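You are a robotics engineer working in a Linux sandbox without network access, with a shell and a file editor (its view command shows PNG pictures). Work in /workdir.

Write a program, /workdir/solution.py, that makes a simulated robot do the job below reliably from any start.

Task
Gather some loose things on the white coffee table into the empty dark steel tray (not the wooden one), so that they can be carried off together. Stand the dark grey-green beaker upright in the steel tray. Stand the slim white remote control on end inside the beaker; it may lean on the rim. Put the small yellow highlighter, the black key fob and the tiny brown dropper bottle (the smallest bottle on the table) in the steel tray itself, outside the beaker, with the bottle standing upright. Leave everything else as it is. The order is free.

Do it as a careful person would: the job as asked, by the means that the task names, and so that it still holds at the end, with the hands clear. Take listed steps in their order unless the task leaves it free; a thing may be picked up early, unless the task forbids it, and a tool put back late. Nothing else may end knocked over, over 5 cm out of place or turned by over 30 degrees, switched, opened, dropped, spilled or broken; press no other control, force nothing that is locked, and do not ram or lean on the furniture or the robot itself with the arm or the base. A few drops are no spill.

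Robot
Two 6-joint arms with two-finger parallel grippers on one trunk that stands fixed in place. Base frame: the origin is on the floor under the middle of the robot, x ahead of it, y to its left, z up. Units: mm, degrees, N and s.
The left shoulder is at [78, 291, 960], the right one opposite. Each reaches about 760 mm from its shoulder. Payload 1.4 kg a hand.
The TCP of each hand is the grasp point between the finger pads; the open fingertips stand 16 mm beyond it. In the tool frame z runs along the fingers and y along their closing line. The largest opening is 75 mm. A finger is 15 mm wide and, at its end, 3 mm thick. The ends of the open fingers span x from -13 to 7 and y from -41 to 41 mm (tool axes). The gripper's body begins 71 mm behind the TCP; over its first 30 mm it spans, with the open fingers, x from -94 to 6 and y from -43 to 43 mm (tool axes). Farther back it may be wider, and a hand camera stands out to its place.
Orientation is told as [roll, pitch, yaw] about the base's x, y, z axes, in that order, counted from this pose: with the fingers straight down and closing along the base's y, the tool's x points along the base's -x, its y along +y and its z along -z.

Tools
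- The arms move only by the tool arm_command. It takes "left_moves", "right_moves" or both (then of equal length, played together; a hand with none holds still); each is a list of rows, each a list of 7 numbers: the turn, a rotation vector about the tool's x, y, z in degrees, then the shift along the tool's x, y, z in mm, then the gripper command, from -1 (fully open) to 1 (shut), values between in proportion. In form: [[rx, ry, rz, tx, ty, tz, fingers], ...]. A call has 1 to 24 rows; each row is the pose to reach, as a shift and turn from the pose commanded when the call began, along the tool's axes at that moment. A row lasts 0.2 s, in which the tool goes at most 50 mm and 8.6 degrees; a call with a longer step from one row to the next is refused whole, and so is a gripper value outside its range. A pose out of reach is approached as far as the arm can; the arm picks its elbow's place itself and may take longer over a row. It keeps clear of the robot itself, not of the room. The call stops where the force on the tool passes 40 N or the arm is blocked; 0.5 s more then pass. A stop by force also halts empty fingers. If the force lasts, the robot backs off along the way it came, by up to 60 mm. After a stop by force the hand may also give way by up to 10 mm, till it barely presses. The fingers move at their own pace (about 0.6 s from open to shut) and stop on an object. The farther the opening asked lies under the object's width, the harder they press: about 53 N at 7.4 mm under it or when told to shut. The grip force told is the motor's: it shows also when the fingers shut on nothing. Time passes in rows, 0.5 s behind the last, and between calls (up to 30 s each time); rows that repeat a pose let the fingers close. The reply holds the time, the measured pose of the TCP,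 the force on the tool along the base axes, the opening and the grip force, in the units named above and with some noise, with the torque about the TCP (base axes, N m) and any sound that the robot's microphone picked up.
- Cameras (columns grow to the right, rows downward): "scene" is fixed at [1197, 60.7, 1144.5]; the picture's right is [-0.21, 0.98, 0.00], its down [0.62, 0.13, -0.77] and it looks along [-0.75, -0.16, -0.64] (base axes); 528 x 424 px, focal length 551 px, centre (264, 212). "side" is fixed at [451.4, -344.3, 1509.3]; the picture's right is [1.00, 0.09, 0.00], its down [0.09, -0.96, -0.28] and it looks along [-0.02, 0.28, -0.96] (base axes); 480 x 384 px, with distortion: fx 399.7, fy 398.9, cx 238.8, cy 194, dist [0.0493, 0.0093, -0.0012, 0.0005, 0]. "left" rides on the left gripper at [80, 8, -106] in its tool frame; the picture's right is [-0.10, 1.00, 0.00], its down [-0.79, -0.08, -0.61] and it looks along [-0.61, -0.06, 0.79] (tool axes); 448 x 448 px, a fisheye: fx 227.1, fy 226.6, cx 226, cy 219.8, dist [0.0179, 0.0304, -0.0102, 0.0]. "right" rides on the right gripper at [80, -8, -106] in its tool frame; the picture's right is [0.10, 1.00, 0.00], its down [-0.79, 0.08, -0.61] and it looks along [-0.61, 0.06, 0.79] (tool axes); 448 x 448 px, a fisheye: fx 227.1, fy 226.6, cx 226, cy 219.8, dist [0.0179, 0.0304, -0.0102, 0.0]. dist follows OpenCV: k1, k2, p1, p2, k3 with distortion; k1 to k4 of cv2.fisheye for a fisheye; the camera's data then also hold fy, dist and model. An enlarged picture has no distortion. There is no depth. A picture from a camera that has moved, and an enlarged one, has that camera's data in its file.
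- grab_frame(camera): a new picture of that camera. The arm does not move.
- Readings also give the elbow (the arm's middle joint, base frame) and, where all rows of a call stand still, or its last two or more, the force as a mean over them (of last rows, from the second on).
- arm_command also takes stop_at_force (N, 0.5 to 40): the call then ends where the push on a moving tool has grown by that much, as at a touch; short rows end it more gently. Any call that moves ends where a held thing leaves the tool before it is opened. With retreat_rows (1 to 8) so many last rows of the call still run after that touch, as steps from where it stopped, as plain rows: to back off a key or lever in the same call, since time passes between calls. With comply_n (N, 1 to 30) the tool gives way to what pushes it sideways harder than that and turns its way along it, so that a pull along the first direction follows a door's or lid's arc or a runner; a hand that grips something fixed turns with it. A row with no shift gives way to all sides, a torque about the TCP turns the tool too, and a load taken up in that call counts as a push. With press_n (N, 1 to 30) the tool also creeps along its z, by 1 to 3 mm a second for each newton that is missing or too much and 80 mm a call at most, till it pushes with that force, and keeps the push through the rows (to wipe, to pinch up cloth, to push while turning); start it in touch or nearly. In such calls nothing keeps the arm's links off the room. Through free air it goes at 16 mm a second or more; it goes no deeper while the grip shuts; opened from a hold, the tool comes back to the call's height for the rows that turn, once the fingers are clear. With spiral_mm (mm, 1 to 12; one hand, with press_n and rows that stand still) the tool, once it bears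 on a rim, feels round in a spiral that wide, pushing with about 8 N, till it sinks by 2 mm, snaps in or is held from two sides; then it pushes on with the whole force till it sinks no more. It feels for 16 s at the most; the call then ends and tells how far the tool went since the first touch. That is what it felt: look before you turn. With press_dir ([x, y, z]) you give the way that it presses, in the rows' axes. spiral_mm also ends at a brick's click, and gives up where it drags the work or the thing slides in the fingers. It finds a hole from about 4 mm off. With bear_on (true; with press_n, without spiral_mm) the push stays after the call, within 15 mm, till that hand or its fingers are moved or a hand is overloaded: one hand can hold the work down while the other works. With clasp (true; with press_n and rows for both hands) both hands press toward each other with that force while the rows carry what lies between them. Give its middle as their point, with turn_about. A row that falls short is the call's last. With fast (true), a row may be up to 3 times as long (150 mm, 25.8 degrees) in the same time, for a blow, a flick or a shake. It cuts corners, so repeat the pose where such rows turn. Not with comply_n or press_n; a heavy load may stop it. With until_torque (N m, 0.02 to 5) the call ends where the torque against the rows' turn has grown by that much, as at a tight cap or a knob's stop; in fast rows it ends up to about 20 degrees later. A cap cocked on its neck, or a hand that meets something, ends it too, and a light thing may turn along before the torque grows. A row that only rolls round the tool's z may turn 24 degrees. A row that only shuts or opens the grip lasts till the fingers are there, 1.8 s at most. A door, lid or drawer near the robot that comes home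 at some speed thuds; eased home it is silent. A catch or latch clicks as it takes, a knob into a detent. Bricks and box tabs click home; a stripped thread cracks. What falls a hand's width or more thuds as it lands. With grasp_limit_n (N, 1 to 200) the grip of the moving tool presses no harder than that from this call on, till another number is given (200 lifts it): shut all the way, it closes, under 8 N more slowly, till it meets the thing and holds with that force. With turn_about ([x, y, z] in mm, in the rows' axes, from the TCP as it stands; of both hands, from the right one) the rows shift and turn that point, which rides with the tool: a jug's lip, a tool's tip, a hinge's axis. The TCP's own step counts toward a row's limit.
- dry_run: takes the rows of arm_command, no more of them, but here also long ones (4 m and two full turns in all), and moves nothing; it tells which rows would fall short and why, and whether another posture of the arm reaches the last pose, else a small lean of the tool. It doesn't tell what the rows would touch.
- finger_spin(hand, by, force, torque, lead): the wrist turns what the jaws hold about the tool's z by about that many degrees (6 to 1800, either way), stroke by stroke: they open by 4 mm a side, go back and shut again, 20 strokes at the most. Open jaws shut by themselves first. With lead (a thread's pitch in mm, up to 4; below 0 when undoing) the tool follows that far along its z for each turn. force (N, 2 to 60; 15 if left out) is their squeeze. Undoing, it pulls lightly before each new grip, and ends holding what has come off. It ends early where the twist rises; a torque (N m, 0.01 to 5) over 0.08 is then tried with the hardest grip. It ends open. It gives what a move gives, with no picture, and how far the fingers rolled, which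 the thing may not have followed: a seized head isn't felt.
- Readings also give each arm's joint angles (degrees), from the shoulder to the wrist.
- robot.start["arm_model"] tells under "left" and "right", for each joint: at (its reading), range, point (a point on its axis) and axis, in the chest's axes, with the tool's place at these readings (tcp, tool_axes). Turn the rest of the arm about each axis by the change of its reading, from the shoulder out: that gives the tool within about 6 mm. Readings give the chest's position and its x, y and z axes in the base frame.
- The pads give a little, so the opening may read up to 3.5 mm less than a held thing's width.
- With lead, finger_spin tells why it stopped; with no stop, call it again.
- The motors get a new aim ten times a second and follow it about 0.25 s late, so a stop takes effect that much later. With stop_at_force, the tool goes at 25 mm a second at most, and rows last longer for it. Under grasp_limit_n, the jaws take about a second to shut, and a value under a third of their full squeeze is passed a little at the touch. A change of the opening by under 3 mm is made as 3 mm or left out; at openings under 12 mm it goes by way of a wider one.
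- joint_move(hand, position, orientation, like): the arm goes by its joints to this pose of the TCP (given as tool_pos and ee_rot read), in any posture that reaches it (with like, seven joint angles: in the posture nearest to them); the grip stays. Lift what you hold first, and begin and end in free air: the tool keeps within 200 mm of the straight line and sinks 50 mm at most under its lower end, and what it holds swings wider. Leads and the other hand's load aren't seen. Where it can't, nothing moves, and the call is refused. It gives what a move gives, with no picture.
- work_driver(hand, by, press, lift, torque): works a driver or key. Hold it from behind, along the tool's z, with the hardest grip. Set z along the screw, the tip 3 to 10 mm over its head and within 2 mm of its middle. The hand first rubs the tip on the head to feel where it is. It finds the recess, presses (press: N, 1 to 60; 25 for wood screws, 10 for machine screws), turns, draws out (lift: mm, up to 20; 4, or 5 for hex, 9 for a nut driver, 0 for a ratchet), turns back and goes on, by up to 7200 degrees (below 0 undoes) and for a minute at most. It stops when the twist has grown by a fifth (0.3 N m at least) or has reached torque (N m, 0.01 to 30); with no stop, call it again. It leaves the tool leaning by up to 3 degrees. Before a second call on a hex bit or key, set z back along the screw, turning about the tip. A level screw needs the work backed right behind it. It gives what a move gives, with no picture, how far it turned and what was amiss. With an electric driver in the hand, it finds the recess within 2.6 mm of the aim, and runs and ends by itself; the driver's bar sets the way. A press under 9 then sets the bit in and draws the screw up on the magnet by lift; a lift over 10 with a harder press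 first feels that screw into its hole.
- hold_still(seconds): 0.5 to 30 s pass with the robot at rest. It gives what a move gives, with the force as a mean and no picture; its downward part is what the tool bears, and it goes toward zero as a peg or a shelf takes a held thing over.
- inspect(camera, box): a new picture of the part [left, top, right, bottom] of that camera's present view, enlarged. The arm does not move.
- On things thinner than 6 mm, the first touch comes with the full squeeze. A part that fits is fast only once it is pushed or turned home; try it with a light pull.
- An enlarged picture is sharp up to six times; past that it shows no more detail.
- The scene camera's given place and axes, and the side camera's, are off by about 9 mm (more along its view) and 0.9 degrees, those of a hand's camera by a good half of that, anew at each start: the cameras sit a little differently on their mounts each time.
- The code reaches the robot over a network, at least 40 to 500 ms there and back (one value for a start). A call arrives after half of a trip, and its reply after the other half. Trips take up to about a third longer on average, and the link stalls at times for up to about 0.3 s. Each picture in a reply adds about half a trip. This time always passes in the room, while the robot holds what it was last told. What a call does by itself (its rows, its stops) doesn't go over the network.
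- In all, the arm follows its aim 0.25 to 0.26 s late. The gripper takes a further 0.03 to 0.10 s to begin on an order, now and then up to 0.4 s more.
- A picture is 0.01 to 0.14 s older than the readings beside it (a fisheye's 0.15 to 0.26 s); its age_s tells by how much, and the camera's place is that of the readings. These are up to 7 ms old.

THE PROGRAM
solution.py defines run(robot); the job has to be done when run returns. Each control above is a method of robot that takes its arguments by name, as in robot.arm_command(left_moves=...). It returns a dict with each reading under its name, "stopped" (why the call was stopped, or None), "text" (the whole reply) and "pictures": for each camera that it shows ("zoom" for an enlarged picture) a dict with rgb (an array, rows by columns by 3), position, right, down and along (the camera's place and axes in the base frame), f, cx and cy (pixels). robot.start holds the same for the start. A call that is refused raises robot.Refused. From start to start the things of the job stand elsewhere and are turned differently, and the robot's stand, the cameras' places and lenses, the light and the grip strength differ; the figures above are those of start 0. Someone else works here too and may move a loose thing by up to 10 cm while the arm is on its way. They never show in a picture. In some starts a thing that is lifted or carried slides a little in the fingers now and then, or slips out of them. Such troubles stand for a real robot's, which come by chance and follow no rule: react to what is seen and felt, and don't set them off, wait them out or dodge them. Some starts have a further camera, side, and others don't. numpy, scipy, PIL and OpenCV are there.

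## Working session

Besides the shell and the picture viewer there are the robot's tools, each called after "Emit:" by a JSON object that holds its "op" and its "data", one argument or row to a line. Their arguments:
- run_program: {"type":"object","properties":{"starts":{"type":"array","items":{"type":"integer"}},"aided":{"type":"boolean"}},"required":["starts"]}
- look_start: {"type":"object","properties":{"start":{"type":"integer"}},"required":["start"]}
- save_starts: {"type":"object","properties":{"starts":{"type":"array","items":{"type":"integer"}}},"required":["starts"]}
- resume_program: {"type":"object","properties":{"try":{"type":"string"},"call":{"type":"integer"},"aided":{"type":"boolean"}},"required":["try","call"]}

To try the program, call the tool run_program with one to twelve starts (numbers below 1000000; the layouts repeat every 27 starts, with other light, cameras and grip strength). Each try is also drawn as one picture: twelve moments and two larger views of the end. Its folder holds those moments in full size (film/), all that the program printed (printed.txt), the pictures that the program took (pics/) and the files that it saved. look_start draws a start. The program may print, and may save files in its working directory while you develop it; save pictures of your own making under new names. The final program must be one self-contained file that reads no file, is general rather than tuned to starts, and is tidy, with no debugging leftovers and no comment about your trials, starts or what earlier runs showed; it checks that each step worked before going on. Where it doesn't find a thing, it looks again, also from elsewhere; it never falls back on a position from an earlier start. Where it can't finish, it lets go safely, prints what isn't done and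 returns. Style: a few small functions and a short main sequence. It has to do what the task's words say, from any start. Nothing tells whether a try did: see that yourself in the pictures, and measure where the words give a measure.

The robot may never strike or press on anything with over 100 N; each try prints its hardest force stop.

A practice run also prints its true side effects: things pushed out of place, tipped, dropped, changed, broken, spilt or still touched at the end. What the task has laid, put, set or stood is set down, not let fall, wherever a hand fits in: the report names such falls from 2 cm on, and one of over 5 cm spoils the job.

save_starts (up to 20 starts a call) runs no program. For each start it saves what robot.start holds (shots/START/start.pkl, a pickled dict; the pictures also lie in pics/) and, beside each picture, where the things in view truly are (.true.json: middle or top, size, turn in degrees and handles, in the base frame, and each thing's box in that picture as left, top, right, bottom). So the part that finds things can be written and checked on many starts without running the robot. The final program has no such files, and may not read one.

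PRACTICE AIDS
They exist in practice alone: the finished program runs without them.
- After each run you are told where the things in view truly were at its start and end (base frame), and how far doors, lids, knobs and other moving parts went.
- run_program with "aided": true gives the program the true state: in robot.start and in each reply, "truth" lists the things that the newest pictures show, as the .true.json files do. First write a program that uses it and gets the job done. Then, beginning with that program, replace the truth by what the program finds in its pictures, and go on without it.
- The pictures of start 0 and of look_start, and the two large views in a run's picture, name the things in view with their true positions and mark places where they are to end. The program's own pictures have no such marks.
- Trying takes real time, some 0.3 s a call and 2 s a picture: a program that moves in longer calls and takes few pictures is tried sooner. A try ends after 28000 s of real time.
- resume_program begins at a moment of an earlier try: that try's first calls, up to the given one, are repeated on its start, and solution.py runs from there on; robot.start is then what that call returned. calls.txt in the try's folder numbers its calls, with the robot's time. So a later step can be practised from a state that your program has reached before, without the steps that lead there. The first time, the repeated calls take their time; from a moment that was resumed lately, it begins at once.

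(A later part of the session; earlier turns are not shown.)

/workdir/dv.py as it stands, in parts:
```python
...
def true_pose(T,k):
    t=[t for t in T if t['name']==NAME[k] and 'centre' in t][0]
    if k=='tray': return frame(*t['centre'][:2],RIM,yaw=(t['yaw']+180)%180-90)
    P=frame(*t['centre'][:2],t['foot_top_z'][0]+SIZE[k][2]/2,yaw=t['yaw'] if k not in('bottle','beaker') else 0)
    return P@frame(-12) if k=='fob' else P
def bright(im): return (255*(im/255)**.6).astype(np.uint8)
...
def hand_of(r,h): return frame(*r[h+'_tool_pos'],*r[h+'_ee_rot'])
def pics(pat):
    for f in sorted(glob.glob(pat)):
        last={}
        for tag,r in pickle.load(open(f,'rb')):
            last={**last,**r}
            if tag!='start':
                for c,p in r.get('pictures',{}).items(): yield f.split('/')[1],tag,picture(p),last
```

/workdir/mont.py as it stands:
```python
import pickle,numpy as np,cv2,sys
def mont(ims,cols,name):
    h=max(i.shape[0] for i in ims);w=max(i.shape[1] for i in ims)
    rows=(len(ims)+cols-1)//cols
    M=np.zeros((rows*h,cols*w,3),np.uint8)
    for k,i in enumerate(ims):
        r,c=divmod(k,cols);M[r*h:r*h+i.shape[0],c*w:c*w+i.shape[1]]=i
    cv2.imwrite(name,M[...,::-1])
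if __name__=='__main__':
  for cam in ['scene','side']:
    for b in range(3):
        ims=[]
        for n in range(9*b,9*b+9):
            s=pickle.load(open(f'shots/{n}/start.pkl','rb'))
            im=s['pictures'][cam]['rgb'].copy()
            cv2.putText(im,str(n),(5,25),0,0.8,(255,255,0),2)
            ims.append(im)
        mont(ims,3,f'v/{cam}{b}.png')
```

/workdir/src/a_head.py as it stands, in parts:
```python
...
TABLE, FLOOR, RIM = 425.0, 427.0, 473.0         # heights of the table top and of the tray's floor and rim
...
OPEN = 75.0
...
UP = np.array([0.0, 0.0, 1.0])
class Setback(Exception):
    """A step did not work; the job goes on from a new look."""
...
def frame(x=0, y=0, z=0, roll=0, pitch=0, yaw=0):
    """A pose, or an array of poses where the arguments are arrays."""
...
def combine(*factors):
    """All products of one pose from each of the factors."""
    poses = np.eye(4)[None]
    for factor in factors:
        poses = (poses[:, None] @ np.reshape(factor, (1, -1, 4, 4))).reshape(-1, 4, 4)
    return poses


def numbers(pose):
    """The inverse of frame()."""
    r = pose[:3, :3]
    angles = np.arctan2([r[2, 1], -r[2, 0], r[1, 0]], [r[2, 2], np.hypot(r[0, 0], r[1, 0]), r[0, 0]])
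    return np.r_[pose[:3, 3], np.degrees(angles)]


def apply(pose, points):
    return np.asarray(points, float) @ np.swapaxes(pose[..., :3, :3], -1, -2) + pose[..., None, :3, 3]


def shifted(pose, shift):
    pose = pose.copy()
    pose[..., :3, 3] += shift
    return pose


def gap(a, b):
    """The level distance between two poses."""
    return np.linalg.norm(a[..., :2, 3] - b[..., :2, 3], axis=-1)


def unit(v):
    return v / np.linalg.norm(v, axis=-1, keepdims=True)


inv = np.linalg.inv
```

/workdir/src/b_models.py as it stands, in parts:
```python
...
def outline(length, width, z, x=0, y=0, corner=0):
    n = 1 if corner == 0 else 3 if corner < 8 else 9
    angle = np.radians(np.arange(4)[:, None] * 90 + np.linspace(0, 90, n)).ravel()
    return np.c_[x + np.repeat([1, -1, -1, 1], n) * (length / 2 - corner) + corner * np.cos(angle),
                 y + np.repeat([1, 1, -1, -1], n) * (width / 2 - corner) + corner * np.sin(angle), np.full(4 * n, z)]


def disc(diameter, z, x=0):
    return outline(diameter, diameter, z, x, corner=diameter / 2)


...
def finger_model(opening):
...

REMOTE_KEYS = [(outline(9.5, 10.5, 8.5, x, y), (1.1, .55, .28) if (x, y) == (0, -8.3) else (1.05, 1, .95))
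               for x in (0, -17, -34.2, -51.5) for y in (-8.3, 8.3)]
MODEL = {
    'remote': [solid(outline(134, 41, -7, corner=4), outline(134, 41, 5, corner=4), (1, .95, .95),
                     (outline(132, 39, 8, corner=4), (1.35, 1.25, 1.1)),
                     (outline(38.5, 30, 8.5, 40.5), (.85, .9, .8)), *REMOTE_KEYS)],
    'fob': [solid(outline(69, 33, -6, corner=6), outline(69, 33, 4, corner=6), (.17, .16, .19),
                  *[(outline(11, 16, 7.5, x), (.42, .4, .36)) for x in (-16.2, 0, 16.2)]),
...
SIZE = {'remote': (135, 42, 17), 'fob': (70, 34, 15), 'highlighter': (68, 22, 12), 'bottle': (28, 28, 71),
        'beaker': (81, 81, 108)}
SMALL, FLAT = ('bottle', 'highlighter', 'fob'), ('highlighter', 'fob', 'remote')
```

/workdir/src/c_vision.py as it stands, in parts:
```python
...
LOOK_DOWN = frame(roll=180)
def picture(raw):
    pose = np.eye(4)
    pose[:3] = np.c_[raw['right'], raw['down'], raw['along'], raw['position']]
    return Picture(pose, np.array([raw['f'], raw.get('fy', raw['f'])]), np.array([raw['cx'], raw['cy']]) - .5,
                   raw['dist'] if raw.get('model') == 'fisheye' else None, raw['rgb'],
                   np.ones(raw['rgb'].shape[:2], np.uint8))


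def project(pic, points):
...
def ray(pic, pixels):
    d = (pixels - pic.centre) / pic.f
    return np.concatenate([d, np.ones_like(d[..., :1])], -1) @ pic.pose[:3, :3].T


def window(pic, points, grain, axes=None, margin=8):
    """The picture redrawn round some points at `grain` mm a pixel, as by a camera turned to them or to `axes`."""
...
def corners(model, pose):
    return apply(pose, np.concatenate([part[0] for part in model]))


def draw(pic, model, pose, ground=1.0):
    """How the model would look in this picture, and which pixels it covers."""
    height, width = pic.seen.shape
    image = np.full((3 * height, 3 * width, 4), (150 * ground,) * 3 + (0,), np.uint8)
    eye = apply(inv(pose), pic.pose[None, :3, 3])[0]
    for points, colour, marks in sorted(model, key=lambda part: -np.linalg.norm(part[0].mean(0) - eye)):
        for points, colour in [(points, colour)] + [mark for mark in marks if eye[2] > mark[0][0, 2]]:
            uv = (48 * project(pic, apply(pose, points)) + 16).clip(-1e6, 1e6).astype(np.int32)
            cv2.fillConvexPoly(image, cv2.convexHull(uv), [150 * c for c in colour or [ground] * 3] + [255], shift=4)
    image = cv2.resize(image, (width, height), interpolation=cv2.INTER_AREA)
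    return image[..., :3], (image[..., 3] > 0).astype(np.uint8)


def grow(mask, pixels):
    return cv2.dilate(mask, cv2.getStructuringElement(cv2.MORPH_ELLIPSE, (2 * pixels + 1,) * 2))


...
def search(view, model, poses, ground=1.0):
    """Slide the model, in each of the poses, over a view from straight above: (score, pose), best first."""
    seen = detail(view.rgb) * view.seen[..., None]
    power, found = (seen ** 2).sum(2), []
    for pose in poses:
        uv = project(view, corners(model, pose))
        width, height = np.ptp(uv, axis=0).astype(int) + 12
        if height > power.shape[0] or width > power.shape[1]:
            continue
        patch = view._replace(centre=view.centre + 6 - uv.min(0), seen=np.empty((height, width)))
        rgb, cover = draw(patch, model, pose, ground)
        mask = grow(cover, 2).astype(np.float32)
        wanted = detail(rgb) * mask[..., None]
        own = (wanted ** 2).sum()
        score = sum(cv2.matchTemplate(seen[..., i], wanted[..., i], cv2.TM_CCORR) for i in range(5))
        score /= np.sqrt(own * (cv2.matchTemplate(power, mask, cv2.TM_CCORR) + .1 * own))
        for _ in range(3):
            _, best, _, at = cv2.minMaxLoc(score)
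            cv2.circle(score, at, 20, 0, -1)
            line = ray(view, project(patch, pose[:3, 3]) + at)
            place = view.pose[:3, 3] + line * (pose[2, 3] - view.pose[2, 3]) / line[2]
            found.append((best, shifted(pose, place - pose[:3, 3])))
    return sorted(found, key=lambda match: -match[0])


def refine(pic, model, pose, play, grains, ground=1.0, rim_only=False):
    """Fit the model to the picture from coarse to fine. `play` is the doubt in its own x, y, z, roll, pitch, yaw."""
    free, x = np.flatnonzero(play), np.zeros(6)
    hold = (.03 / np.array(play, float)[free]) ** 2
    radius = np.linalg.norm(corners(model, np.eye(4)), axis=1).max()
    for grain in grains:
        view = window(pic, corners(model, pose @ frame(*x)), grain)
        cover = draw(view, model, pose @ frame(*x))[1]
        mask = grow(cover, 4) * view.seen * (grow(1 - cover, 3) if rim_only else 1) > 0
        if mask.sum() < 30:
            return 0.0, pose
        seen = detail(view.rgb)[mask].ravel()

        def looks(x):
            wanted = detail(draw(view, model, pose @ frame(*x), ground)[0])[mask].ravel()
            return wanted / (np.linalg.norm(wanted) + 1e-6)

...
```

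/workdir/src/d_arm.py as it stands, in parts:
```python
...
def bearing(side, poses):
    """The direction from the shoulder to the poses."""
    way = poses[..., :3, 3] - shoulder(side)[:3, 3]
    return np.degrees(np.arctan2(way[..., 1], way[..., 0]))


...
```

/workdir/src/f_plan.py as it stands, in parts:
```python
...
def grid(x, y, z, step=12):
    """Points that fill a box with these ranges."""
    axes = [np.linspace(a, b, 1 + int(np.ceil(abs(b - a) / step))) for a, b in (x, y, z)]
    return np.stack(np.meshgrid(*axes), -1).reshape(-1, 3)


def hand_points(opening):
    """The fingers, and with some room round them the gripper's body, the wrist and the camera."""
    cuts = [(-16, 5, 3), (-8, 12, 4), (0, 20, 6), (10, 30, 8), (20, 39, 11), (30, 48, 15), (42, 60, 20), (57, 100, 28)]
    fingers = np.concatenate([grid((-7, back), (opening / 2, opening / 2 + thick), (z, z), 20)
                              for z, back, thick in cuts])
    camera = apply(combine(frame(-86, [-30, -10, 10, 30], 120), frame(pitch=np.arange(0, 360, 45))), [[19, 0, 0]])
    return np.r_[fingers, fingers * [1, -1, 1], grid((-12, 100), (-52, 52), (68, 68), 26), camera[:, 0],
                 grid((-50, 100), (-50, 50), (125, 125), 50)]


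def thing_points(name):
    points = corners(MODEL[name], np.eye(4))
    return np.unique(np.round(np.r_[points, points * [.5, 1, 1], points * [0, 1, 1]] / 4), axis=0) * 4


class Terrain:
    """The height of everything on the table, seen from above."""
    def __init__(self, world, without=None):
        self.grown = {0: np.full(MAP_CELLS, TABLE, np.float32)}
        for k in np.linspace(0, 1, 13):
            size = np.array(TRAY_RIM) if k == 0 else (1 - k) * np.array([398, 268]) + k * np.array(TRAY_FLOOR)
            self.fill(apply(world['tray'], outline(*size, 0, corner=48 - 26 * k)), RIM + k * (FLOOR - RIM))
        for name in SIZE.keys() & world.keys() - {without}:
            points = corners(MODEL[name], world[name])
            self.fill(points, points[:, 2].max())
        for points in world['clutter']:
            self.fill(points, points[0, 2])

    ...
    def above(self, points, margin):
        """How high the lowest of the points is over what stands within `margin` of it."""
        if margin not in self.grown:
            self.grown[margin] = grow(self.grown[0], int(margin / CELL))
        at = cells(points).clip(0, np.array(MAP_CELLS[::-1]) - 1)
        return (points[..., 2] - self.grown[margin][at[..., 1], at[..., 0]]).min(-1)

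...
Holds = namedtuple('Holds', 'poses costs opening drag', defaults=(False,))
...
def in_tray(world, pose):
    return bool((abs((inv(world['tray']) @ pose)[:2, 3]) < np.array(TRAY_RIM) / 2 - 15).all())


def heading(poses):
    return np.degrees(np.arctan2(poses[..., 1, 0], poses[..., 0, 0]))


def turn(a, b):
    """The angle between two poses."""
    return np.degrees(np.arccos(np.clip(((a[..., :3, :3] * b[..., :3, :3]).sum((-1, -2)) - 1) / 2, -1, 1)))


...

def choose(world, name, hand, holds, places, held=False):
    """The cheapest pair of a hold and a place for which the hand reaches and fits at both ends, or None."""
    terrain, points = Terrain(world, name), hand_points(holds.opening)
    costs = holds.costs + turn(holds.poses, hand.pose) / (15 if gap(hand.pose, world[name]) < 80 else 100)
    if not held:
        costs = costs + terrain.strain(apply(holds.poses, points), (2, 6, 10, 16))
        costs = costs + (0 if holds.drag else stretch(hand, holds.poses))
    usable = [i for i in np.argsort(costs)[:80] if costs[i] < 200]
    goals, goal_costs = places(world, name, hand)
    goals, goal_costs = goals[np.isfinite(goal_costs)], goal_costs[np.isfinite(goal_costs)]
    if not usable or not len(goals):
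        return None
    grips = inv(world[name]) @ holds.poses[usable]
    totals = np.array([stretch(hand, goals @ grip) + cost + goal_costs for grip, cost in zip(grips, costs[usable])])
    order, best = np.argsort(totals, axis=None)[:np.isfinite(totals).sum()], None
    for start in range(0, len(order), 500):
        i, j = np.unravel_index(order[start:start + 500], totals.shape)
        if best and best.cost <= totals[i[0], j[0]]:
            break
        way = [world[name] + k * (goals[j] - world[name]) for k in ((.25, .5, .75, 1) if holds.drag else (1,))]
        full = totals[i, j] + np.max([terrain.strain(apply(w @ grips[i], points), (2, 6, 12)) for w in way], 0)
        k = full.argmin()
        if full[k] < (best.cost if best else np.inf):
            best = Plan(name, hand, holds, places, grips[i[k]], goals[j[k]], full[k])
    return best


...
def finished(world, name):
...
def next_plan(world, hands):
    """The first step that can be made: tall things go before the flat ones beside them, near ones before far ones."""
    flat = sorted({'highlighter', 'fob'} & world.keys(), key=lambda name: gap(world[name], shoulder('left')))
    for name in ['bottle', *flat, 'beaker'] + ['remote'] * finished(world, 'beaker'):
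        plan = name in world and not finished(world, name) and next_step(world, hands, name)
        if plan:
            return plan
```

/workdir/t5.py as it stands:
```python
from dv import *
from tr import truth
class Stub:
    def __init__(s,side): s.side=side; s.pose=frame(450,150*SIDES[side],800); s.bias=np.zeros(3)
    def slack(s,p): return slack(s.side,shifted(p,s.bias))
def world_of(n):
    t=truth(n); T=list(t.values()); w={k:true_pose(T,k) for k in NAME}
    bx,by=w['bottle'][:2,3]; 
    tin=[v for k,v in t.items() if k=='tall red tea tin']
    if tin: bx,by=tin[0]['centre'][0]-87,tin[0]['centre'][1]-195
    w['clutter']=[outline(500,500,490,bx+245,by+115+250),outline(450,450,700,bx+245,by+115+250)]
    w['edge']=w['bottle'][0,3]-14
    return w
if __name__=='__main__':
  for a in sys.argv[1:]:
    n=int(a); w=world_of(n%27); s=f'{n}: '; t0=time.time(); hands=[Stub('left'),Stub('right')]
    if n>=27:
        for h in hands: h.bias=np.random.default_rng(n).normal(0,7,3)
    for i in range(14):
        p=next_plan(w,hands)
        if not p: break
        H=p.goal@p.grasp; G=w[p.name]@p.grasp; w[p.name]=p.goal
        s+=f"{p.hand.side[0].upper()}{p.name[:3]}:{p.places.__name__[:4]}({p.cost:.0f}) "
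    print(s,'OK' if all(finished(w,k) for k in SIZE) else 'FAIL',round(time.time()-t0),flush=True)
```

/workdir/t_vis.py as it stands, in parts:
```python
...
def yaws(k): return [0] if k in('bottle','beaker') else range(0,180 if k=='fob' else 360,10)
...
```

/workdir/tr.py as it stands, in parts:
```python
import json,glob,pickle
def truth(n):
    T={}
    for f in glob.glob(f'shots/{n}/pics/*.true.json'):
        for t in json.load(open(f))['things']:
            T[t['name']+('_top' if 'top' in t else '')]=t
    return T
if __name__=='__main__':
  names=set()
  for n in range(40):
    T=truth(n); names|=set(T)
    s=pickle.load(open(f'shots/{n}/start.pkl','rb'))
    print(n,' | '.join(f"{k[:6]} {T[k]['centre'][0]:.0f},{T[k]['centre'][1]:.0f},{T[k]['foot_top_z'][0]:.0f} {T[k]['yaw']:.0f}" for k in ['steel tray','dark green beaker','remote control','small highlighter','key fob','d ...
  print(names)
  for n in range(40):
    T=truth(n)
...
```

```bash
cd /workdir && cat > src/e_hand.py <<'E'
# ---------------------------------------------------------------- driving one hand

def path(*stops, step=40):
    """Poses a row apart, from the first of the stops through the others."""
    rows = []
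    for a, b in zip(map(numbers, stops), map(numbers, stops[1:])):
        count = int(max(np.linalg.norm((b - a)[:3]) / step, np.linalg.norm((b - a)[3:]) / 6)) + 1
        rows.append(np.linspace(a, b, count + 1)[1:])
    return frame(*np.concatenate(rows).T)


class Hand:
    """A hand and its camera. Its readings are off by `bias` and `tilt`, which are told anew from the pictures."""

    def __init__(self, robot, side):
        self.robot, self.side, self.reading = robot, side, robot.start
        self.bias, self.tilt, self.mount = np.zeros(3), np.eye(4), np.eye(4)
        self.asked, self.load = OPEN, None
        camera = picture(robot.start['pictures'][side])
        self.camera = camera._replace(pose=inv(self.read) @ camera.pose)

    @property
    def read(self):
        return frame(*self.reading[self.side + '_tool_pos'], *self.reading[self.side + '_ee_rot'])

    @property
    def pose(self):
        return shifted(self.read @ self.tilt, -self.bias)

    @property
    def opening(self):
        return self.reading[self.side + '_opening']

    def as_read(self, poses):
        return shifted(poses, self.bias) @ self.tilt.T

    def slack(self, poses):
        return slack(self.side, self.as_read(poses))

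    def is_at(self, pose):
        self.bias = self.read[:3, 3] - pose[:3, 3]
        self.tilt = inv(self.read) @ shifted(pose, self.bias)
        self.tilt[:3, 3] = 0

    def send(self, steps):
        """Play poses that are counted from the hand as it stands."""
        rows = np.c_[Rotation.from_matrix(steps[:, :3, :3]).as_rotvec(degrees=True), steps[:, :3, 3]]
        rows = np.c_[rows * [-1, 1, -1, -1, 1, -1], np.full(len(rows), 1 - 2 * self.asked / OPEN)]
        self.reading = self.robot.arm_command(**{self.side + '_moves': rows.tolist()})
        if self.reading['stopped']:
            raise Setback(f"the {self.side} arm was stopped: {self.reading['stopped']}")

    def move(self, *stops, step=40):
        rows = np.r_[self.read[None], path(self.read, *map(self.as_read, stops), step=step)]
        for i in range(0, len(rows) - 1, 24):
            self.send(inv(rows[i]) @ rows[i + 1:i + 25])

    def reach(self, pose):
        """Move to the pose, and make up for what the joints' friction leaves undone."""
        for _ in range(4 if self.slack(pose) > 1 else 1):
            if np.linalg.norm((self.pose - pose)[:3, 3]) > 2.5 or turn(self.pose, pose) > 2:
                self.move(pose, step=20)

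    def grip(self, opening):
        if self.asked != opening:
            self.asked = opening
            self.send(np.eye(4)[None])

    def look(self, points=None, behind=()):
        """A picture, enlarged round the points if any. The hand and the (model, pose) `behind` count as unseen."""
        self.reading = self.robot.hold_still(seconds=.5)
        if points is None:
            pic = picture(self.robot.grab_frame(camera=self.side)['pictures'][self.side])
            cv2.circle(pic.seen, tuple(pic.centre.astype(int)), 340, 0, 200)
        else:
            uv = project(self.camera, apply(inv(self.pose @ self.mount), points))
            half = np.clip(np.ptp(uv, axis=0).max() / 2, 37, 150)
            middle = np.clip((uv.min(0) + uv.max(0)) / 2, half, len(self.camera.seen) - half)
            box = np.r_[middle - half, middle + half].astype(int).tolist()
            pic = picture(self.robot.inspect(camera=self.side, box=box)['pictures']['zoom'])
        pic = pic._replace(pose=self.pose @ self.mount @ inv(self.read) @ pic.pose)
        for model, pose in [(finger_model(self.opening) + GRIPPER, self.pose), *behind]:
            pic.seen[grow(draw(pic, model, pose)[1], int(pic.f[0] / 60)) > 0] = 0
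        return pic

    def calibrate(self):
        """Tell from the open fingertips how the camera sits on its mount."""
        self.grip(OPEN)
        pic = self.look(apply(self.pose, grid((-20, 7), (-52, 52), (-16, 10))))
        pic.seen[:] = 1
        score, fingers = refine(pic, finger_model(OPEN), self.pose, [5, 5, 5, 0, 0, 0], (3, 1.5, .7, .4))
        if score > .3:
            self.mount = inv(fingers) @ self.pose @ self.mount
E
python - <<'E'
s=open('/workdir/src/b_models.py').read()
s=s.replace('''REMOTE_KEYS =''','''GRIPPER = [(grid((7, 7), (-110, 110), (45, 150)), (.12, .12, .12), ())]
REMOTE_KEYS =''')
open('/workdir/src/b_models.py','w').write(s)
f=open('/workdir/src/f_plan.py').read()
import re
def cut(f,name):
    m=re.search(r'def '+name+r'\(.*?\n\n\n',f,re.S); return f.replace(m.group(0),''),m.group(0)
f,g=cut(f,'grid'); f,h=cut(f,'heading'); f,t=cut(f,'turn')
f=f.replace('''                 grid((-50, 100), (-50, 50), (125, 125), 50)]''','''                 grid((-50, 100), (-50, 50), (125, 125), 50), disc(100, 200, 44)[::4]]''')
open('/workdir/src/f_plan.py','w').write(f)
a=open('/workdir/src/a_head.py').read()
a=a.replace('def unit(v):',h+t+g+'def unit(v):')
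open('/workdir/src/a_head.py','w').write(a)
c=open('/workdir/src/c_vision.py').read()
c=c.replace('''            line = ray(view, project(patch, pose[:3, 3]) + at)
            place = view.pose[:3, 3] + line * (pose[2, 3] - view.pose[2, 3]) / line[2]
''','''            depth = (inv(view.pose) @ pose)[2, 3]
            place = view.pose[:3, 3] + depth * ray(view, project(patch, pose[:3, 3]) + at)
''').replace('over a view from straight above: (score','over the view: (score')
c=c.replace(''', ground=1.0, rim_only=False):''',''', ground=1.0):''').replace(''' * (grow(1 - cover, 3) if rim_only else 1) > 0''',''' > 0''')
open('/workdir/src/c_vision.py','w').write(c)
E
cat > src/g_see.py <<'E'
# ---------------------------------------------------------------- finding the things

SURE = .45      # the least score of a match that is believed


def ground(world, pose):
    """How bright the surface under a thing is."""
    return .42 if in_tray(world, pose) else 1.0


def distinct(found, count, apart=25):
    """The best matches that are not at the same place."""
    kept = []
    for score, pose in sorted(found, key=lambda match: -match[0]):
        if len(kept) < count and all(gap(pose, other) > apart for _, other in kept):
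            kept.append((score, pose))
    return kept


def find_tray(pic):
    """The steel tray's score and pose in a picture whose camera may be tilted by some degrees."""
    found, eye = [], frame(*pic.pose[:3, 3])
    for roll, pitch in product((-3, 0, 3), repeat=2):
        tilt = eye @ frame(roll=roll, pitch=pitch) @ inv(eye)
        view = window(pic._replace(pose=tilt @ pic.pose), outline(700, 700, RIM, 540), 5, LOOK_DOWN)
        score, pose = search(view, MODEL['tray'], frame(540, 0, RIM, yaw=np.arange(-44, 45, 4)))[0]
        found.append((score, inv(tilt) @ pose))
    return max((refine(pic, MODEL['tray'], pose, [20, 20, 10, 4, 4, 5], (6, 3, 1.5))
                for _, pose in distinct(found, 3, -1)), key=lambda match: match[0])


def find_clutter(pic, world):
    """The wooden tray and the tins on it, which are the large warm-coloured patch beside the steel tray."""
    view = window(pic, outline(700, 420, RIM, 560, world['tray'][1, 3] + 380), 2.5, LOOK_DOWN)
    logs = np.log(cv2.GaussianBlur(view.rgb, (0, 0), 1) + 6.)
    table = window(pic, apply(world['tray'], outline(400, 400, 0)), 5, LOOK_DOWN).rgb.reshape(-1, 3) + 6.
    white = np.log(np.median(table[table.sum(1) > np.percentile(table.sum(1), 75)], 0))
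    warm = (((logs - white) @ [1, 0, -1] > .35) & ((logs - white) @ [1, -1, 0] > .12)).astype(np.uint8) * view.seen
    for name in SIZE.keys() & world.keys():
        warm[grow(draw(view, MODEL[name], world[name])[1], 2) > 0] = 0
    patches = cv2.findContours(grow(warm, 1), cv2.RETR_EXTERNAL, cv2.CHAIN_APPROX_NONE)[0]
    patches = [patch[:, 0] for patch in patches if np.ptp(patch[:, 0], axis=0).max() > 50]
    if not patches:
        return []
    lines = ray(view, cv2.convexHull(np.concatenate(patches))[:, 0])
    edge = view.pose[:3, 3] + lines * (view.pose[2, 3] - RIM)
    return [edge + [0, 0, 15], edge + [0, 28, 225]]


def resting(name, places, yaws):
    """The thing on the table at all these places and yaws."""
    return combine(frame(*np.transpose(places), TABLE + SIZE[name][2] / 2), frame(yaw=yaws))


def candidates(pic, world, name, area):
    """Where in the area the thing may be, going by a wide picture."""
    view = window(pic, area + SIZE[name][2] / 2 * UP, 1.6 if name in SMALL else 2.5, LOOK_DOWN, margin=30)
    low, high = area.min(0), area.max(0)
    poses = (resting(name, [area.mean(0)[:2]], np.arange(0, 360, 12)) if name in FLAT else
             resting(name, grid(*zip(low, high), 110)[:, :2], [0]))
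    found = [(score, pose) for shade in (1.0, .42) for score, pose in search(view, MODEL[name], poses, shade)
             if ground(world, pose) == shade]
    play = [8, 8, 0, 0, 0, 10 * (name in FLAT)]
    return distinct([refine(pic, MODEL[name], pose, play, (2, 1.2), ground(world, pose))
                     for _, pose in distinct(found, 6)], 3)


def sight(world, hand, name, pose, doubt, play, behind=()):
    """Look closely for the thing within `doubt` of the pose, and fit it with this play: (score, pose)."""
    around = (corners(MODEL[name], pose)[:, None] + doubt * np.r_[np.eye(3), -np.eye(3)]).reshape(-1, 3)
    pic, shade = hand.look(around, behind), ground(world, pose)
    along = unit(pose[:3, 3] - pic.pose[:3, 3])
    tries = combine(frame(*np.outer(along, [-play[2], 0, play[2]])), pose,
                    frame(yaw=np.r_[-play[5]:play[5] + 1:5, 180 if name in FLAT else 0]))
    found = search(window(pic, around, 1.2), MODEL[name], tries, shade)
    return refine(pic, MODEL[name], found[0][1], play, (2, 1, .6), shade) if found else (0.0, pose)


def level(pose, height):
    return frame(*pose[:2, 3], height, yaw=heading(pose))


def look_round(world, hand, names, x, y):
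    """Look down from one spot. The tray tells how the hand is tilted; the things are then sought in that picture."""
    travel(world, hand, frame(x, y, 790, pitch=-10))
    pic = hand.look()
    score, seen = find_tray(pic)
    if score < .35:
        return names
    tcp = frame(*hand.read[:3, 3])
    tray = level(tcp @ level(seen, 0) @ inv(frame(*seen[:3, 3])) @ inv(tcp), RIM)
    return names
E
```

```text
(no output)
```

```bash
cd /workdir && python - <<'E'
s=open('src/g_see.py').read()
s=s[:s.index('def find_clutter')]+'''def find_clutter(pic, world, side):
    """The outlines of the wooden tray and of the tins on it, if their warm colours show on this side."""
    view = window(pic, outline(500, 400, TABLE + 15, 520, world['tray'][1, 3] + 370 * side), 2.5, LOOK_DOWN)
    plain = window(pic, apply(world['tray'], outline(400, 500, 0)), 5, LOOK_DOWN).rgb.reshape(-1, 3)
    white = np.median(plain[plain.sum(1) > np.percentile(plain.sum(1), 70)], 0)
    red, green, blue = np.log((cv2.GaussianBlur(view.rgb, (0, 0), 1) + 6.) / (white + 6)).transpose(2, 0, 1)
    warm = view.seen * (red - blue > .35) * (red - green > .12)
    for name in SIZE.keys() & world.keys():
        warm[grow(draw(view, MODEL[name], world[name])[1], 2) > 0] = 0
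    patches = cv2.findContours(grow(warm, 1), cv2.RETR_EXTERNAL, cv2.CHAIN_APPROX_NONE)[0]
    patches = [patch[:, 0] for patch in patches if np.ptp(patch[:, 0], axis=0).max() > 50]
    if not patches:
        return []
    edge = view.pose[:3, 3] + ray(view, cv2.convexHull(np.concatenate(patches))[:, 0]) * (view.pose[2, 3] - TABLE - 15)
    return [edge + [0, 0, 45], edge + [0, 32 * side, 260]]


def resting(name, places, yaws):
    """The thing on the table at all these places and yaws."""
    return combine(frame(*np.transpose(places)[:2], TABLE + SIZE[name][2] / 2), frame(yaw=yaws))


def candidates(pic, world, name, side):
    """Where the thing may be, in the tray or on this side of it, going by a wide picture."""
    area = grid((300, 740), world['tray'][1, 3] + side * np.array([-110, 400]), [TABLE + SIZE[name][2] / 2] * 2, 130)
    view = window(pic, area, 1.6 if name in SMALL else 2.5, LOOK_DOWN, margin=40)
    poses = resting(name, [area.mean(0)], np.arange(0, 360, 12)) if name in FLAT else resting(name, area, [0])
    found = [(score, pose) for shade in (1.0, STEEL) for score, pose in search(view, MODEL[name], poses, shade)
             if ground(world, pose) == shade]
    return distinct([refine(pic, MODEL[name], pose, [8, 8, 0, 0, 0, 10 * (name in FLAT)], (2, 1.2), ground(world, pose))
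                     for _, pose in distinct(found, 6)], 3)


def sight(world, hand, name, pose, doubt, play, behind=()):
    """Look closely for the thing within `doubt` of the pose, and fit it with this play: (score, pose)."""
    around = (corners(MODEL[name], pose)[:, None] + doubt * np.r_[np.eye(3), -np.eye(3)]).reshape(-1, 3)
    pic, shade = hand.look(around, behind), ground(world, pose)
    depths = np.outer(unit(pose[:3, 3] - pic.pose[:3, 3]), np.unique([-play[2], 0, play[2]]))
    yaws = np.unique([-play[5], 0, play[5], 180 * (name in FLAT)])
    found = search(window(pic, around, 1.2), MODEL[name], combine(frame(*depths.T), pose, frame(yaw=yaws)), shade)
    return refine(pic, MODEL[name], found[0][1], play, (2, 1, .6), shade) if found else (0.0, pose)


def level(pose, height):
    return frame(*pose[:2, 3], height, yaw=heading(pose))


def take_bearings(world, hand, seen):
    """Tell the hand's tilt and height from the tray as seen, and put all that is known where this hand reads it."""
    stance = frame(z=RIM) @ inv(seen) @ hand.pose
    origin = level(hand.read, 0) @ inv(level(stance, 0))
    change = origin @ frame(z=RIM) @ inv(world['tray'])
    world.update({name: change @ world[name] for name in MODEL.keys() & world.keys()}, by=hand)
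    hand.is_at(origin @ stance)


def locate(world, hand, name, pic):
    """The thing's pose: where it was last, or else wherever the wide picture shows something like it."""
    def guesses():
        if name in world:
            yield world[name]
        yield from (pose for score, pose in candidates(pic, world, name, SIDES[hand.side]) if score > .3)
    for guess in guesses():
        score, pose = sight(world, hand, name, guess, 20, [8, 8, 0, 0, 0, 8 * (name in FLAT)])
        if score > SURE:
            return pose


def look_round(world, hand, names, ahead, aside):
    """Look down from one spot beside the tray, and return the names of the things that it did not show."""
    side = SIDES[hand.side]
    travel(world, hand, frame(ahead, world['tray'][1, 3] + side * aside, 790, pitch=-10))
    pic, before = hand.look(), hand.pose
    score, tray = find_tray(pic)
    if score < .35:
        return names
    take_bearings(world, hand, tray)
    pic, missing = pic._replace(pose=hand.pose @ inv(before) @ pic.pose), []
    for name in names:
        elsewhere = name in world and side * (world[name] - world['tray'])[1, 3] < -150
        pose = world[name] if elsewhere else locate(world, hand, name, pic)
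        if pose is None:
            missing.append(name)
        else:
            world[name] = pose
            world['edge'] = min(world['edge'], corners(MODEL[name], pose)[:, 0].min())
    world['clutter'][hand.side] = find_clutter(pic, world, side)
    return missing


def survey(world, hands):
    """Find the things anew; what one spot doesn't show is sought from the others."""
    missing = list(SIZE)
    for spot, hand in product([(430, 175), (400, 80), (470, 270)], hands):
        missing = look_round(world, hand, missing, *spot)
        if not missing:
            break
    for name in missing:
        if not finished(world, name):
            world.pop(name, None)
'''
s=s.replace("SURE = .45      # the least score of a match that is believed","SURE = .45      # the least score of a match that is believed\nSTEEL = .42     # the tray's brightness, counted from the table's").replace("return .42 if","return STEEL if")
open('src/g_see.py','w').write(s)
f=open('src/f_plan.py').read()
f=f.replace("for points in world['clutter']:","for points in sum(world['clutter'].values(), []):")
f=f.replace("""    costs = holds.costs + turn(holds.poses, hand.pose) / (15 if gap(hand.pose, world[name]) < 80 else 100)
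""","""    costs = holds.costs + turn(holds.poses, hand.pose) / 100 + change(holds.poses, hand.pose)
""").replace("""    goals, goal_costs = goals[np.isfinite(goal_costs)], goal_costs[np.isfinite(goal_costs)]
""","""    goal_costs = goal_costs + held * change(goals, world[name])
    goals, goal_costs = goals[np.isfinite(goal_costs)], goal_costs[np.isfinite(goal_costs)]
""").replace('''def choose(''','''def change(poses, now):
    """A cost that makes a new plan keep to the pose already taken."""
    return np.minimum(gap(poses, now) + turn(poses, now), 40) / 10


def choose(''')
open('src/f_plan.py','w').write(f)
t=open('t5.py').read()
t=t.replace("w['clutter']=[outline(500,500,490,bx+245,by+115+250),outline(450,450,700,bx+245,by+115+250)]","w['clutter']={'left':[outline(500,500,490,bx+245,by+115+250),outline(450,450,700,bx+245,by+115+250)]}")
open('t5.py','w').write(t)
E
cat > src/h_act.py <<'E'
# ---------------------------------------------------------------- handling the things

def raised(pose, height):
    return shifted(pose, max(height - pose[2, 3], 0) * UP)


def travel(world, hand, goal):
    """Go up, across and down to the goal, just so high that the hand and its load pass over everything."""
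    terrain, points = Terrain(world, hand.load), hand_points(hand.opening)
    if hand.load:
        points = np.r_[points, apply(inv(hand.pose) @ world[hand.load], thing_points(hand.load))]
    way = np.r_[hand.pose[None], path(hand.pose, goal, step=15)]
    needs = [(way[:, 2, 3] + 20 - terrain.above(apply(way, points), margin)).max() for margin in (24, 12, 4)]
    height, before = next(need for need in needs if need < needs[-1] + 70), hand.pose
    hand.move(raised(hand.pose, height), raised(goal, height), goal)
    hand.reach(goal)
    if hand.load:
        world[hand.load] = hand.pose @ inv(before) @ world[hand.load]


def lower(hand, goal, beyond):
    """Come straight down to the goal, and at most so far beyond it, till the hand no longer follows."""
    hand.reach(shifted(goal, 35 * UP))
    hand.move(shifted(goal, 12 * UP), step=12)
    heights = [hand.pose[2, 3]]
    while heights[-1] > goal[2, 3] + 1.5 - beyond:
        hand.move(shifted(hand.pose, (goal - hand.pose)[:3, 3] * [.4, .4, 0] - 3 * UP))
        heights.append(hand.pose[2, 3])
        if len(heights) > 2 and heights[-3] - heights[-1] < 2.2:
            hand.move(shifted(hand.pose, 4 * UP))
            break


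def over(world, name, hand, pose):
    """The pose from which the hand looks at a thing before it comes down on it."""
    top = corners(MODEL[name], world[name])[:, 2].max()
    return raised(shifted(pose, 45 * UP), top + 20 + pose[2, 3] - apply(pose, hand_points(hand.opening))[:, 2].min())


def approach(world, plan):
    """Bring the hand over the thing and look. What the thing seems to be off is put down to the hand's readings."""
    name, hand = plan.name, plan.hand
    for attempt in range(4):
        hand.grip(plan.holds.opening)
        hover = over(world, name, hand, world[name] @ plan.grasp)
        if attempt and gap(hover, hand.pose) < 20 and turn(hover, hand.pose) < 12:
            break
        travel(world, hand, hover)
        score, seen = sight(world, hand, name, world[name], 30, [12, 12, 12, 2, 2, 8 * (name in FLAT)])
        if score < SURE:
            del world[name]
            raise Setback(f'the {name} is not where it was')
        error = (seen - world[name])[:3, 3].clip([-18, -18, -30], [18, 18, 30])
        hand.bias = hand.bias + error
        before, world[name] = world[name], level(shifted(seen, -error), world[name][2, 3])
        plan = choose(world, name, hand, plan.holds._replace(poses=world[name] @ inv(before) @ plan.holds.poses),
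                      plan.places)
        if not plan:
            raise Setback(f'the {name} cannot be taken as it seemed from afar')
    travel(world, hand, over(world, name, hand, world[name] @ plan.grasp))
    return plan


def check_load(world, hand):
    """See that the thing is in the hand, and how it sits there."""
    name = hand.load
    score, seen = sight(world, hand, name, world[name], 12, [6, 6, 6, 5, 5, 5])
    if score < .3 or (name != 'beaker' and abs(hand.opening - SIZE[name][1]) > 7):
        raise Setback(f'the {name} is not in the hand')
    world[name] = seen


def pick_up(world, plan):
    name, hand = plan.name, plan.hand
    lower(hand, world[name] @ plan.grasp, 15 * (name in FLAT))
    hand.grip(0)
    hand.load, before = name, hand.pose
    hand.move(shifted(hand.pose, 35 * UP), step=12)
    world[name] = shifted(hand.pose @ inv(before) @ world[name], (before - world[name] @ plan.grasp)[2, 3] * UP)
    check_load(world, hand)


def sight_tray(world, hand):
    """Tell from the tray where the hand truly is."""
    pic, before = hand.look(behind=[(MODEL[hand.load], world[hand.load])]), hand.pose
    under = level(hand.pose, RIM)
    model = [(apply(inv(under) @ world['tray'], points), colour,
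              [(apply(inv(under) @ world['tray'], mark), shade) for mark, shade in marks])
             for points, colour, marks in MODEL['tray']]
    score, seen = refine(pic, model, under, [10, 10, 8, 2, 2, 2], (8, 4, 2))
    if score > .3:
        hand.is_at(under @ inv(seen) @ before)
        world[hand.load] = hand.pose @ inv(before) @ world[hand.load]


def sight_beaker(world, hand, goal):
    """Tell from the beaker where the hand truly is, looking past the remote from behind and aside."""
    back = frame(yaw=heading(goal))[:3, :3] @ [-100, 65 * np.sign(goal[1, 3] - world['tray'][1, 3]), 0]
    travel(world, hand, shifted(goal, back))
    score, seen = sight(world, hand, 'beaker', world['beaker'], 25, [12, 12, 12, 2, 2, 0],
                        [(MODEL[hand.load], world[hand.load])])
    if score > .3:
        error = (seen - world['beaker'])[:3, 3]
        hand.bias, world[hand.load] = hand.bias + error, shifted(world[hand.load], -error)


def put_down(world, plan):
    name, hand, looks = plan.name, plan.hand, 0
    while True:
        plan = choose(world, name, hand, Holds(hand.pose[None], 0, plan.holds.opening), plan.places, held=True)
        if not plan:
            raise Setback(f'there is no place for the {name} as it is held')
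        goal = plan.goal @ plan.grasp
        hover = shifted(goal, (130 if plan.places is in_beaker else 60) * UP)
        if looks > 2 or looks and gap(hover, hand.pose) < 25 + 120 * (plan.places is in_beaker):
            break
        looks += 1
        if plan.places is in_beaker:
            sight_beaker(world, hand, hover)
        else:
            travel(world, hand, hover)
            sight_tray(world, hand)
        check_load(world, hand)
    travel(world, hand, hover)
    lower(hand, goal, 15)
    hand.grip(plan.holds.opening)
    hand.load, world[name] = None, plan.goal
    hand.move(over(world, name, hand, hand.pose), step=12)


def slide(world, plan):
    """Bend the soft wrist so that a fingertip bears on the thing, and draw it along."""
    name, hand = plan.name, plan.hand
    lower(hand, world[name] @ plan.grasp, 15)
    wrist = frame(*apply(hand.pose, [[44, 0, 240]])[0], yaw=bearing(hand.side, hand.pose))
    start, way = hand.pose, (plan.goal - world[name])[:3, 3]
    bent = wrist @ frame(pitch=15) @ inv(wrist) @ start
    hand.move(bent, shifted(bent, way), shifted(start, way), shifted(start, way + 50 * UP), step=8)
    world[name] = plan.goal


def confirm(world, hand, name):
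    """See that the thing has come to rest where it was meant to."""
    score, seen = sight(world, hand, name, world[name], 25, [12, 12, 8, 2, 2, 15 * (name in FLAT)])
    if score < SURE:
        del world[name]
        raise Setback(f'the {name} did not come to rest as it should')
    world[name] = level(seen, world[name][2, 3])


def let_go(world, hand):
    """Set down whatever the hand may still hold, and lift the hand clear."""
    if hand.load:
        world.pop(hand.load, None)
        hand.load = None
    hand.grip(OPEN)
    hand.move(shifted(hand.pose, 60 * UP))
E
cat > src/i_main.py <<'E'
# ---------------------------------------------------------------- the job

def advance(world, hands):
    """Make the next step; False when a fresh look shows none left."""
    fresh = world['by'] is None
    if fresh:
        survey(world, hands)
    plan = next_plan(world, hands)
    if not plan:
        world['by'] = None
        return not fresh
    if plan.hand is not world['by']:
        travel(world, world['by'], frame(380, 330 * SIDES[world['by'].side], 820))
        survey(world, sorted(hands, key=lambda hand: hand is not plan.hand))
        return True
    plan = approach(world, plan)
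    if plan.holds.drag:
        slide(world, plan)
    else:
        pick_up(world, plan)
        put_down(world, plan)
    if plan.places is not in_beaker:
        confirm(world, plan.hand, plan.name)
    return True


def run(robot):
    hands = [Hand(robot, side) for side in ('right', 'left')]
    world = {'tray': frame(540, -25, RIM), 'edge': np.inf, 'by': None,
             'clutter': {side: [outline(900, 800, 740, 450, 400 * sign)] for side, sign in SIDES.items()}}
    for hand in hands:
        hand.calibrate()
    for _ in range(20):
        try:
            if not advance(world, hands):
                break
        except Setback as trouble:
            print(trouble)
            let_go(world, world['by'])
            world['by'] = None
    undone = [name for name in SIZE if not finished(world, name)]
    print('Not in place: ' + ', '.join(undone) if undone else 'Everything is in the tray.')
E
cat > t6.py <<'E'
from dv import *
from tr import truth
mount=pickle.load(open('v/mount.pkl','rb'))
L=[x for x in pics('runs/006_start*/log.pkl') if x[1].startswith('look')]
ims=[]
for run,tag,pic,r in L[int(sys.argv[1])::2]:
    h=tag[5:]; H=hand_of(r,h); t0=time.time(); TT=truth(int(run.split('start')[1]))
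    pic=pic._replace(pose=shifted(pic.pose,-H[:3,:3]@mount[run,h]))
    cv2.circle(pic.seen, tuple(pic.centre.astype(int)), 340, 0, 200)
    pic.seen[grow(draw(pic,finger_model(75)+GRIPPER,H)[1],3)>0]=0
    s,T=find_tray(pic)
    class X: 
        pose=read=H
        def is_at(s,p): s.pose=p
    x=X(); w={'tray':frame(540,0,RIM)}; take_bearings(w,x,T); pic=pic._replace(pose=x.pose@inv(H)@pic.pose)
    tt=true_pose(list(TT.values()),'tray'); F=tt@inv(w['tray'])
    print(run[9:],h,round(s,2),numbers(w['tray'])-numbers(tt),'hand',numbers(x.pose)-numbers(H),round(time.time()-t0,1))
    for k in SIZE:
        t0=time.time(); c=candidates(pic,w,k,SIDES[h]); tp=true_pose(list(TT.values()),k)
        print('    ',k,[(round(s,2),int(gap(F@p,tp))) for s,p in c],round(time.time()-t0,1))
        if c and c[0][0]>.45: w[k]=c[0][1]
    cl=find_clutter(pic,w,SIDES[h]); im=(bright(pic.rgb)*(.5+.5*pic.seen[...,None])).astype(np.uint8)
    if cl:
        e=cl[0]-[0,0,45]; e=np.concatenate([np.linspace(a,b,20) for a,b in zip(e,np.roll(e,1,0))]); cv2.polylines(im,[project(pic,e).astype(np.int32)],True,(0,255,0))
        e=apply(F,e); tin=TT['tall red tea tin']['centre']; print('    edge',[round(e[abs(e[:,0]-tin[0]-d)<15][:,1].min(initial=999)-tin[1]) for d in(0,100,200)],round(e[:,0].min()-tin[0]))
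    ims.append(im[::-1,::-1])
mont(ims,3,f'v/a{sys.argv[1]}.png')
E
export OMP_NUM_THREADS=1 OPENBLAS_NUM_THREADS=1; time (python t6.py 0 > v/a.txt 2>&1 & python t6.py 1 > v/b.txt 2>&1; wait); cat v/a.txt v/b.txt
```

```text
11 right 0.52 [ 22.1 -36.    0.    0.    0.   -1.9] hand [ 0.   0.   4.6 -3.1  1.   0. ] 10.9
     remote [(0.79, 15), (0.49, 53), (0.41, 306)] 1.7
     fob [(0.3, 573), (0.29, 561), (0.28, 111)] 1.9
     highlighter [(0.38, 350), (0.37, 537), (0.33, 479)] 1.5
     bottle [(0.21, 600), (0.19, 516), (0.12, 491)] 1.3
     beaker [(0.53, 16), (0.08, 58), (-0.01, 65)] 1.4
13 right 0.57 [  6.  -14.6   0.    0.    0.    2.9] hand [-0.   0.  -6.6 -0.7 -2.1  0. ] 8.0
     remote [(0.77, 14), (0.49, 43), (0.39, 282)] 1.6
     fob [(0.33, 518), (0.32, 197), (0.28, 144)] 2.0
     highlighter [(0.43, 598), (0.42, 304), (0.35, 703)] 1.6
     bottle [(0.4, 362), (0.22, 516), (0.15, 338)] 1.2
     beaker [(0.54, 11), (0.14, 68), (0.03, 68)] 1.7
17 right 0.62 [15.7  8.8  0.   0.   0.   2.3] hand [ 0.  -0.  -9.8  2.4 -3.9  0. ] 7.6
     remote [(0.7, 13), (0.44, 58), (0.38, 171)] 1.3
     fob [(0.32, 498), (0.32, 508), (0.29, 453)] 1.1
     highlighter [(0.38, 362), (0.37, 397), (0.33, 217)] 1.0
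     bottle [(0.43, 391), (0.4, 430), (0.29, 541)] 0.7
     beaker [(0.47, 14), (0.24, 97), (0.19, 76)] 1.2
    edge [664, 664, 664] -174
2 right 0.55 [ 27.9 -45.6   0.    0.    0.   -3.8] hand [-0.   0.  12.4 -5.3 -2.1  0. ] 8.8
     remote [(0.81, 13), (0.51, 63), (0.38, 325)] 2.0
     fob [(0.42, 290), (0.34, 261), (0.32, 294)] 1.8
     highlighter [(0.41, 588), (0.4, 619), (0.39, 410)] 1.4
     bottle [(0.34, 415), (0.17, 441), (0.13, 499)] 1.1
     beaker [(0.5, 17), (0.02, 43), (0.0, 55)] 1.1
5 right 0.52 [  7.5 -32.4   0.    0.    0.    1.2] hand [ 0.   0.   6.1 -3.  -3.   0. ] 10.6
     remote [(0.82, 14), (0.59, 41), (0.38, 354)] 1.8
     fob [(0.32, 631), (0.32, 255), (0.31, 232)] 2.2
     highlighter [(0.3, 281), (0.3, 561), (0.3, 267)] 1.6
     bottle [(0.23, 507), (0.2, 431), (0.14, 543)] 1.4
     beaker [(0.51, 15), (0.05, 156), (0.05, 51)] 1.1
9 right 0.57 [ 5.3  4.5  0.   0.   0.  -1.3] hand [ 0.   0.  -9.1  0.2  1.3 -0. ] 7.0
     remote [(0.7, 6), (0.48, 44), (0.36, 199)] 1.3
     fob [(0.41, 292), (0.38, 247), (0.37, 288)] 1.4
     highlighter [(0.37, 326), (0.33, 107), (0.33, 360)] 1.0
     bottle [(0.2, 148), (0.11, 500), (0.09, 456)] 0.8
     beaker [(0.59, 3), (0.17, 37), (0.0, 27)] 1.1
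11 left 0.5 [3.3 5.8 0.  0.  0.  1.6] hand [-0.   0.   5.1  2.5  2.6 -0. ] 7.9
     remote [(0.33, 395), (0.32, 348), (0.32, 172)] 1.7
     fob [(0.76, 2), (0.39, 178), (0.39, 414)] 2.0
     highlighter [(0.58, 1), (0.37, 228), (0.36, 177)] 1.4
     bottle [(0.68, 1), (0.3, 205), (0.26, 158)] 1.2
     beaker [(0.34, 451), (0.2, 424), (0.16, 409)] 1.2
    edge [-60, -64, -68] -94
13 left 0.54 [-1.2 -3.1  0.   0.   0.  -1.2] hand [0.  0.  3.  2.  0.7 0. ] 6.7
     remote [(0.36, 256), (0.34, 368), (0.34, 325)] 1.6
     fob [(0.79, 3), (0.4, 29), (0.36, 420)] 1.8
     highlighter [(0.69, 1), (0.36, 174), (0.33, 220)] 1.5
     bottle [(0.62, 1), (0.32, 97), (0.24, 48)] 1.1
     beaker [(0.36, 425), (0.26, 351), (0.22, 389)] 1.5
    edge [-61, -65, -68] -94
17 left 0.57 [ -6.1 -12.6   0.    0.    0.   -2.7] hand [ 0.  -0.  -4.4 -3.1 -3.6 -0. ] 8.1
     remote [(0.33, 317), (0.31, 488), (0.31, 267)] 1.7
     fob [(0.67, 3), (0.38, 381), (0.37, 347)] 1.6
     highlighter [(0.68, 4), (0.42, 176), (0.38, 366)] 1.3
     bottle [(0.55, 1), (0.36, 304), (0.33, 362)] 1.0
     beaker [(0.34, 460), (0.21, 392), (0.19, 331)] 1.1
    edge [-66, -70, -46] -92
2 left 0.55 [-4.7  2.7  0.   0.   0.  -2.1] hand [ 0.   0.   7.7  0.7 -0.1 -0. ] 6.9
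     remote [(0.36, 207), (0.35, 333), (0.34, 383)] 1.8
     fob [(0.75, 1), (0.39, 461), (0.34, 33)] 1.5
     highlighter [(0.72, 1), (0.42, 181), (0.38, 35)] 1.2
     bottle [(0.67, 1), (0.27, 125), (0.11, 490)] 1.1
     beaker [(0.37, 417), (0.22, 397), (0.2, 370)] 1.0
    edge [-60, -64, -68] -93
5 left 0.52 [-0.8  4.8  0.   0.   0.   2.6] hand [ 0.   0.   0.4  1.  -1.9  0. ] 7.6
     remote [(0.37, 250), (0.36, 426), (0.35, 373)] 1.1
     fob [(0.75, 2), (0.35, 31), (0.34, 484)] 1.3
     highlighter [(0.69, 1), (0.36, 46), (0.35, 39)] 0.9
     bottle [(0.71, 5), (0.25, 55), (0.21, 260)] 0.8
     beaker [(0.36, 437), (0.22, 355), (0.2, 414)] 1.3
    edge [-67, -71, -76] -89
9 left 0.48 [-16.3  -3.5   0.    0.    0.    0.7] hand [0.  0.  6.1 0.9 3.3 0. ] 8.4
     remote [(0.32, 569), (0.27, 314), (0.26, 259)] 1.2
     fob [(0.63, 1), (0.34, 28), (0.31, 306)] 1.2
     highlighter [(0.77, 4), (0.38, 50), (0.34, 190)] 0.9
     bottle [(0.63, 7), (0.3, 47), (0.25, 339)] 0.8
     beaker [(0.26, 339), (0.15, 518), (0.12, 306)] 1.2
    edge [-62, -67, -73] -88
real	1m36.451s
user	2m58.881s
sys	0m1.233s
```

```bash
cd /workdir && cat > t7.py <<'E'
from dv import *
from tr import truth
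from scipy.optimize import least_squares
mount=pickle.load(open('v/mount.pkl','rb'))
L=[x for x in pics('runs/006_start*/log.pkl') if x[1].startswith('look_right')]
ims=[]
for run,tag,pic,r in L:
    h=tag[5:]; H=hand_of(r,h); t0=time.time(); TT=truth(int(run.split('start')[1]))
    pic=pic._replace(pose=shifted(pic.pose,-H[:3,:3]@mount[run,h]))
    cv2.circle(pic.seen, tuple(pic.centre.astype(int)), 340, 0, 200)
    pic.seen[grow(draw(pic,finger_model(75)+GRIPPER,H)[1],3)>0]=0
    s,T=find_tray(pic)
    v=window(pic,apply(T,outline(450,340,0)),1.0,T@LOOK_DOWN); im=bright(v.rgb)
    for o in (outline(414,283,-2,corner=50),outline(396,266,-1,corner=42),outline(350,226,-46,corner=22)):
        for p in project(v,apply(T,np.concatenate([np.linspace(a,b,1+int(np.linalg.norm(a-b)/25),endpoint=False) for a,b in zip(o,np.roll(o,-1,0))]))): cv2.circle(im,tuple(p.round().astype(int)),1,(255,0,0),-1)
    ims.append(im)
mont(ims,3,'v/a.png')
import cProfile,pstats
cProfile.run('find_tray(pic)','v/prof'); pstats.Stats('v/prof').sort_stats('cumtime').print_stats(14)
E
python t7.py | cut -c1-130 | tail -22
```

```text
         188349 function calls (188276 primitive calls) in 9.745 seconds

   Ordered by: cumulative time
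   List reduced from 180 to 14 due to restriction <14>

   ncalls  tottime  percall  cumtime  percall filename:lineno(function)
        1    0.000    0.000    9.745    9.745 {built-in method builtins.exec}
        1    0.000    0.000    9.745    9.745 <string>:1(<module>)
        1    0.001    0.001    9.745    9.745 /workdir/src/g_see.py:21(find_tray)
    83/10    0.001    0.000    7.775    0.778 {built-in method builtins.max}
        4    0.006    0.001    7.775    1.944 /workdir/src/g_see.py:29(<genexpr>)
        3    0.163    0.054    7.769    2.590 /workdir/src/c_vision.py:107(refine)
      579    0.532    0.001    7.326    0.013 /workdir/src/c_vision.py:120(looks)
      807    0.799    0.001    4.179    0.005 /workdir/src/c_vision.py:71(detail)
      798    0.105    0.000    3.002    0.004 /workdir/src/c_vision.py:54(draw)
        9    0.046    0.005    1.930    0.214 /workdir/src/c_vision.py:82(search)
      128    0.013    0.000    1.611    0.013 /workdir/src/c_vision.py:133(<lambda>)
     2841    0.009    0.000    1.585    0.001 {method 'sum' of 'numpy.ndarray' objects}
     4359    1.585    0.000    1.585    0.000 {method 'reduce' of 'numpy.ufunc' objects}
```

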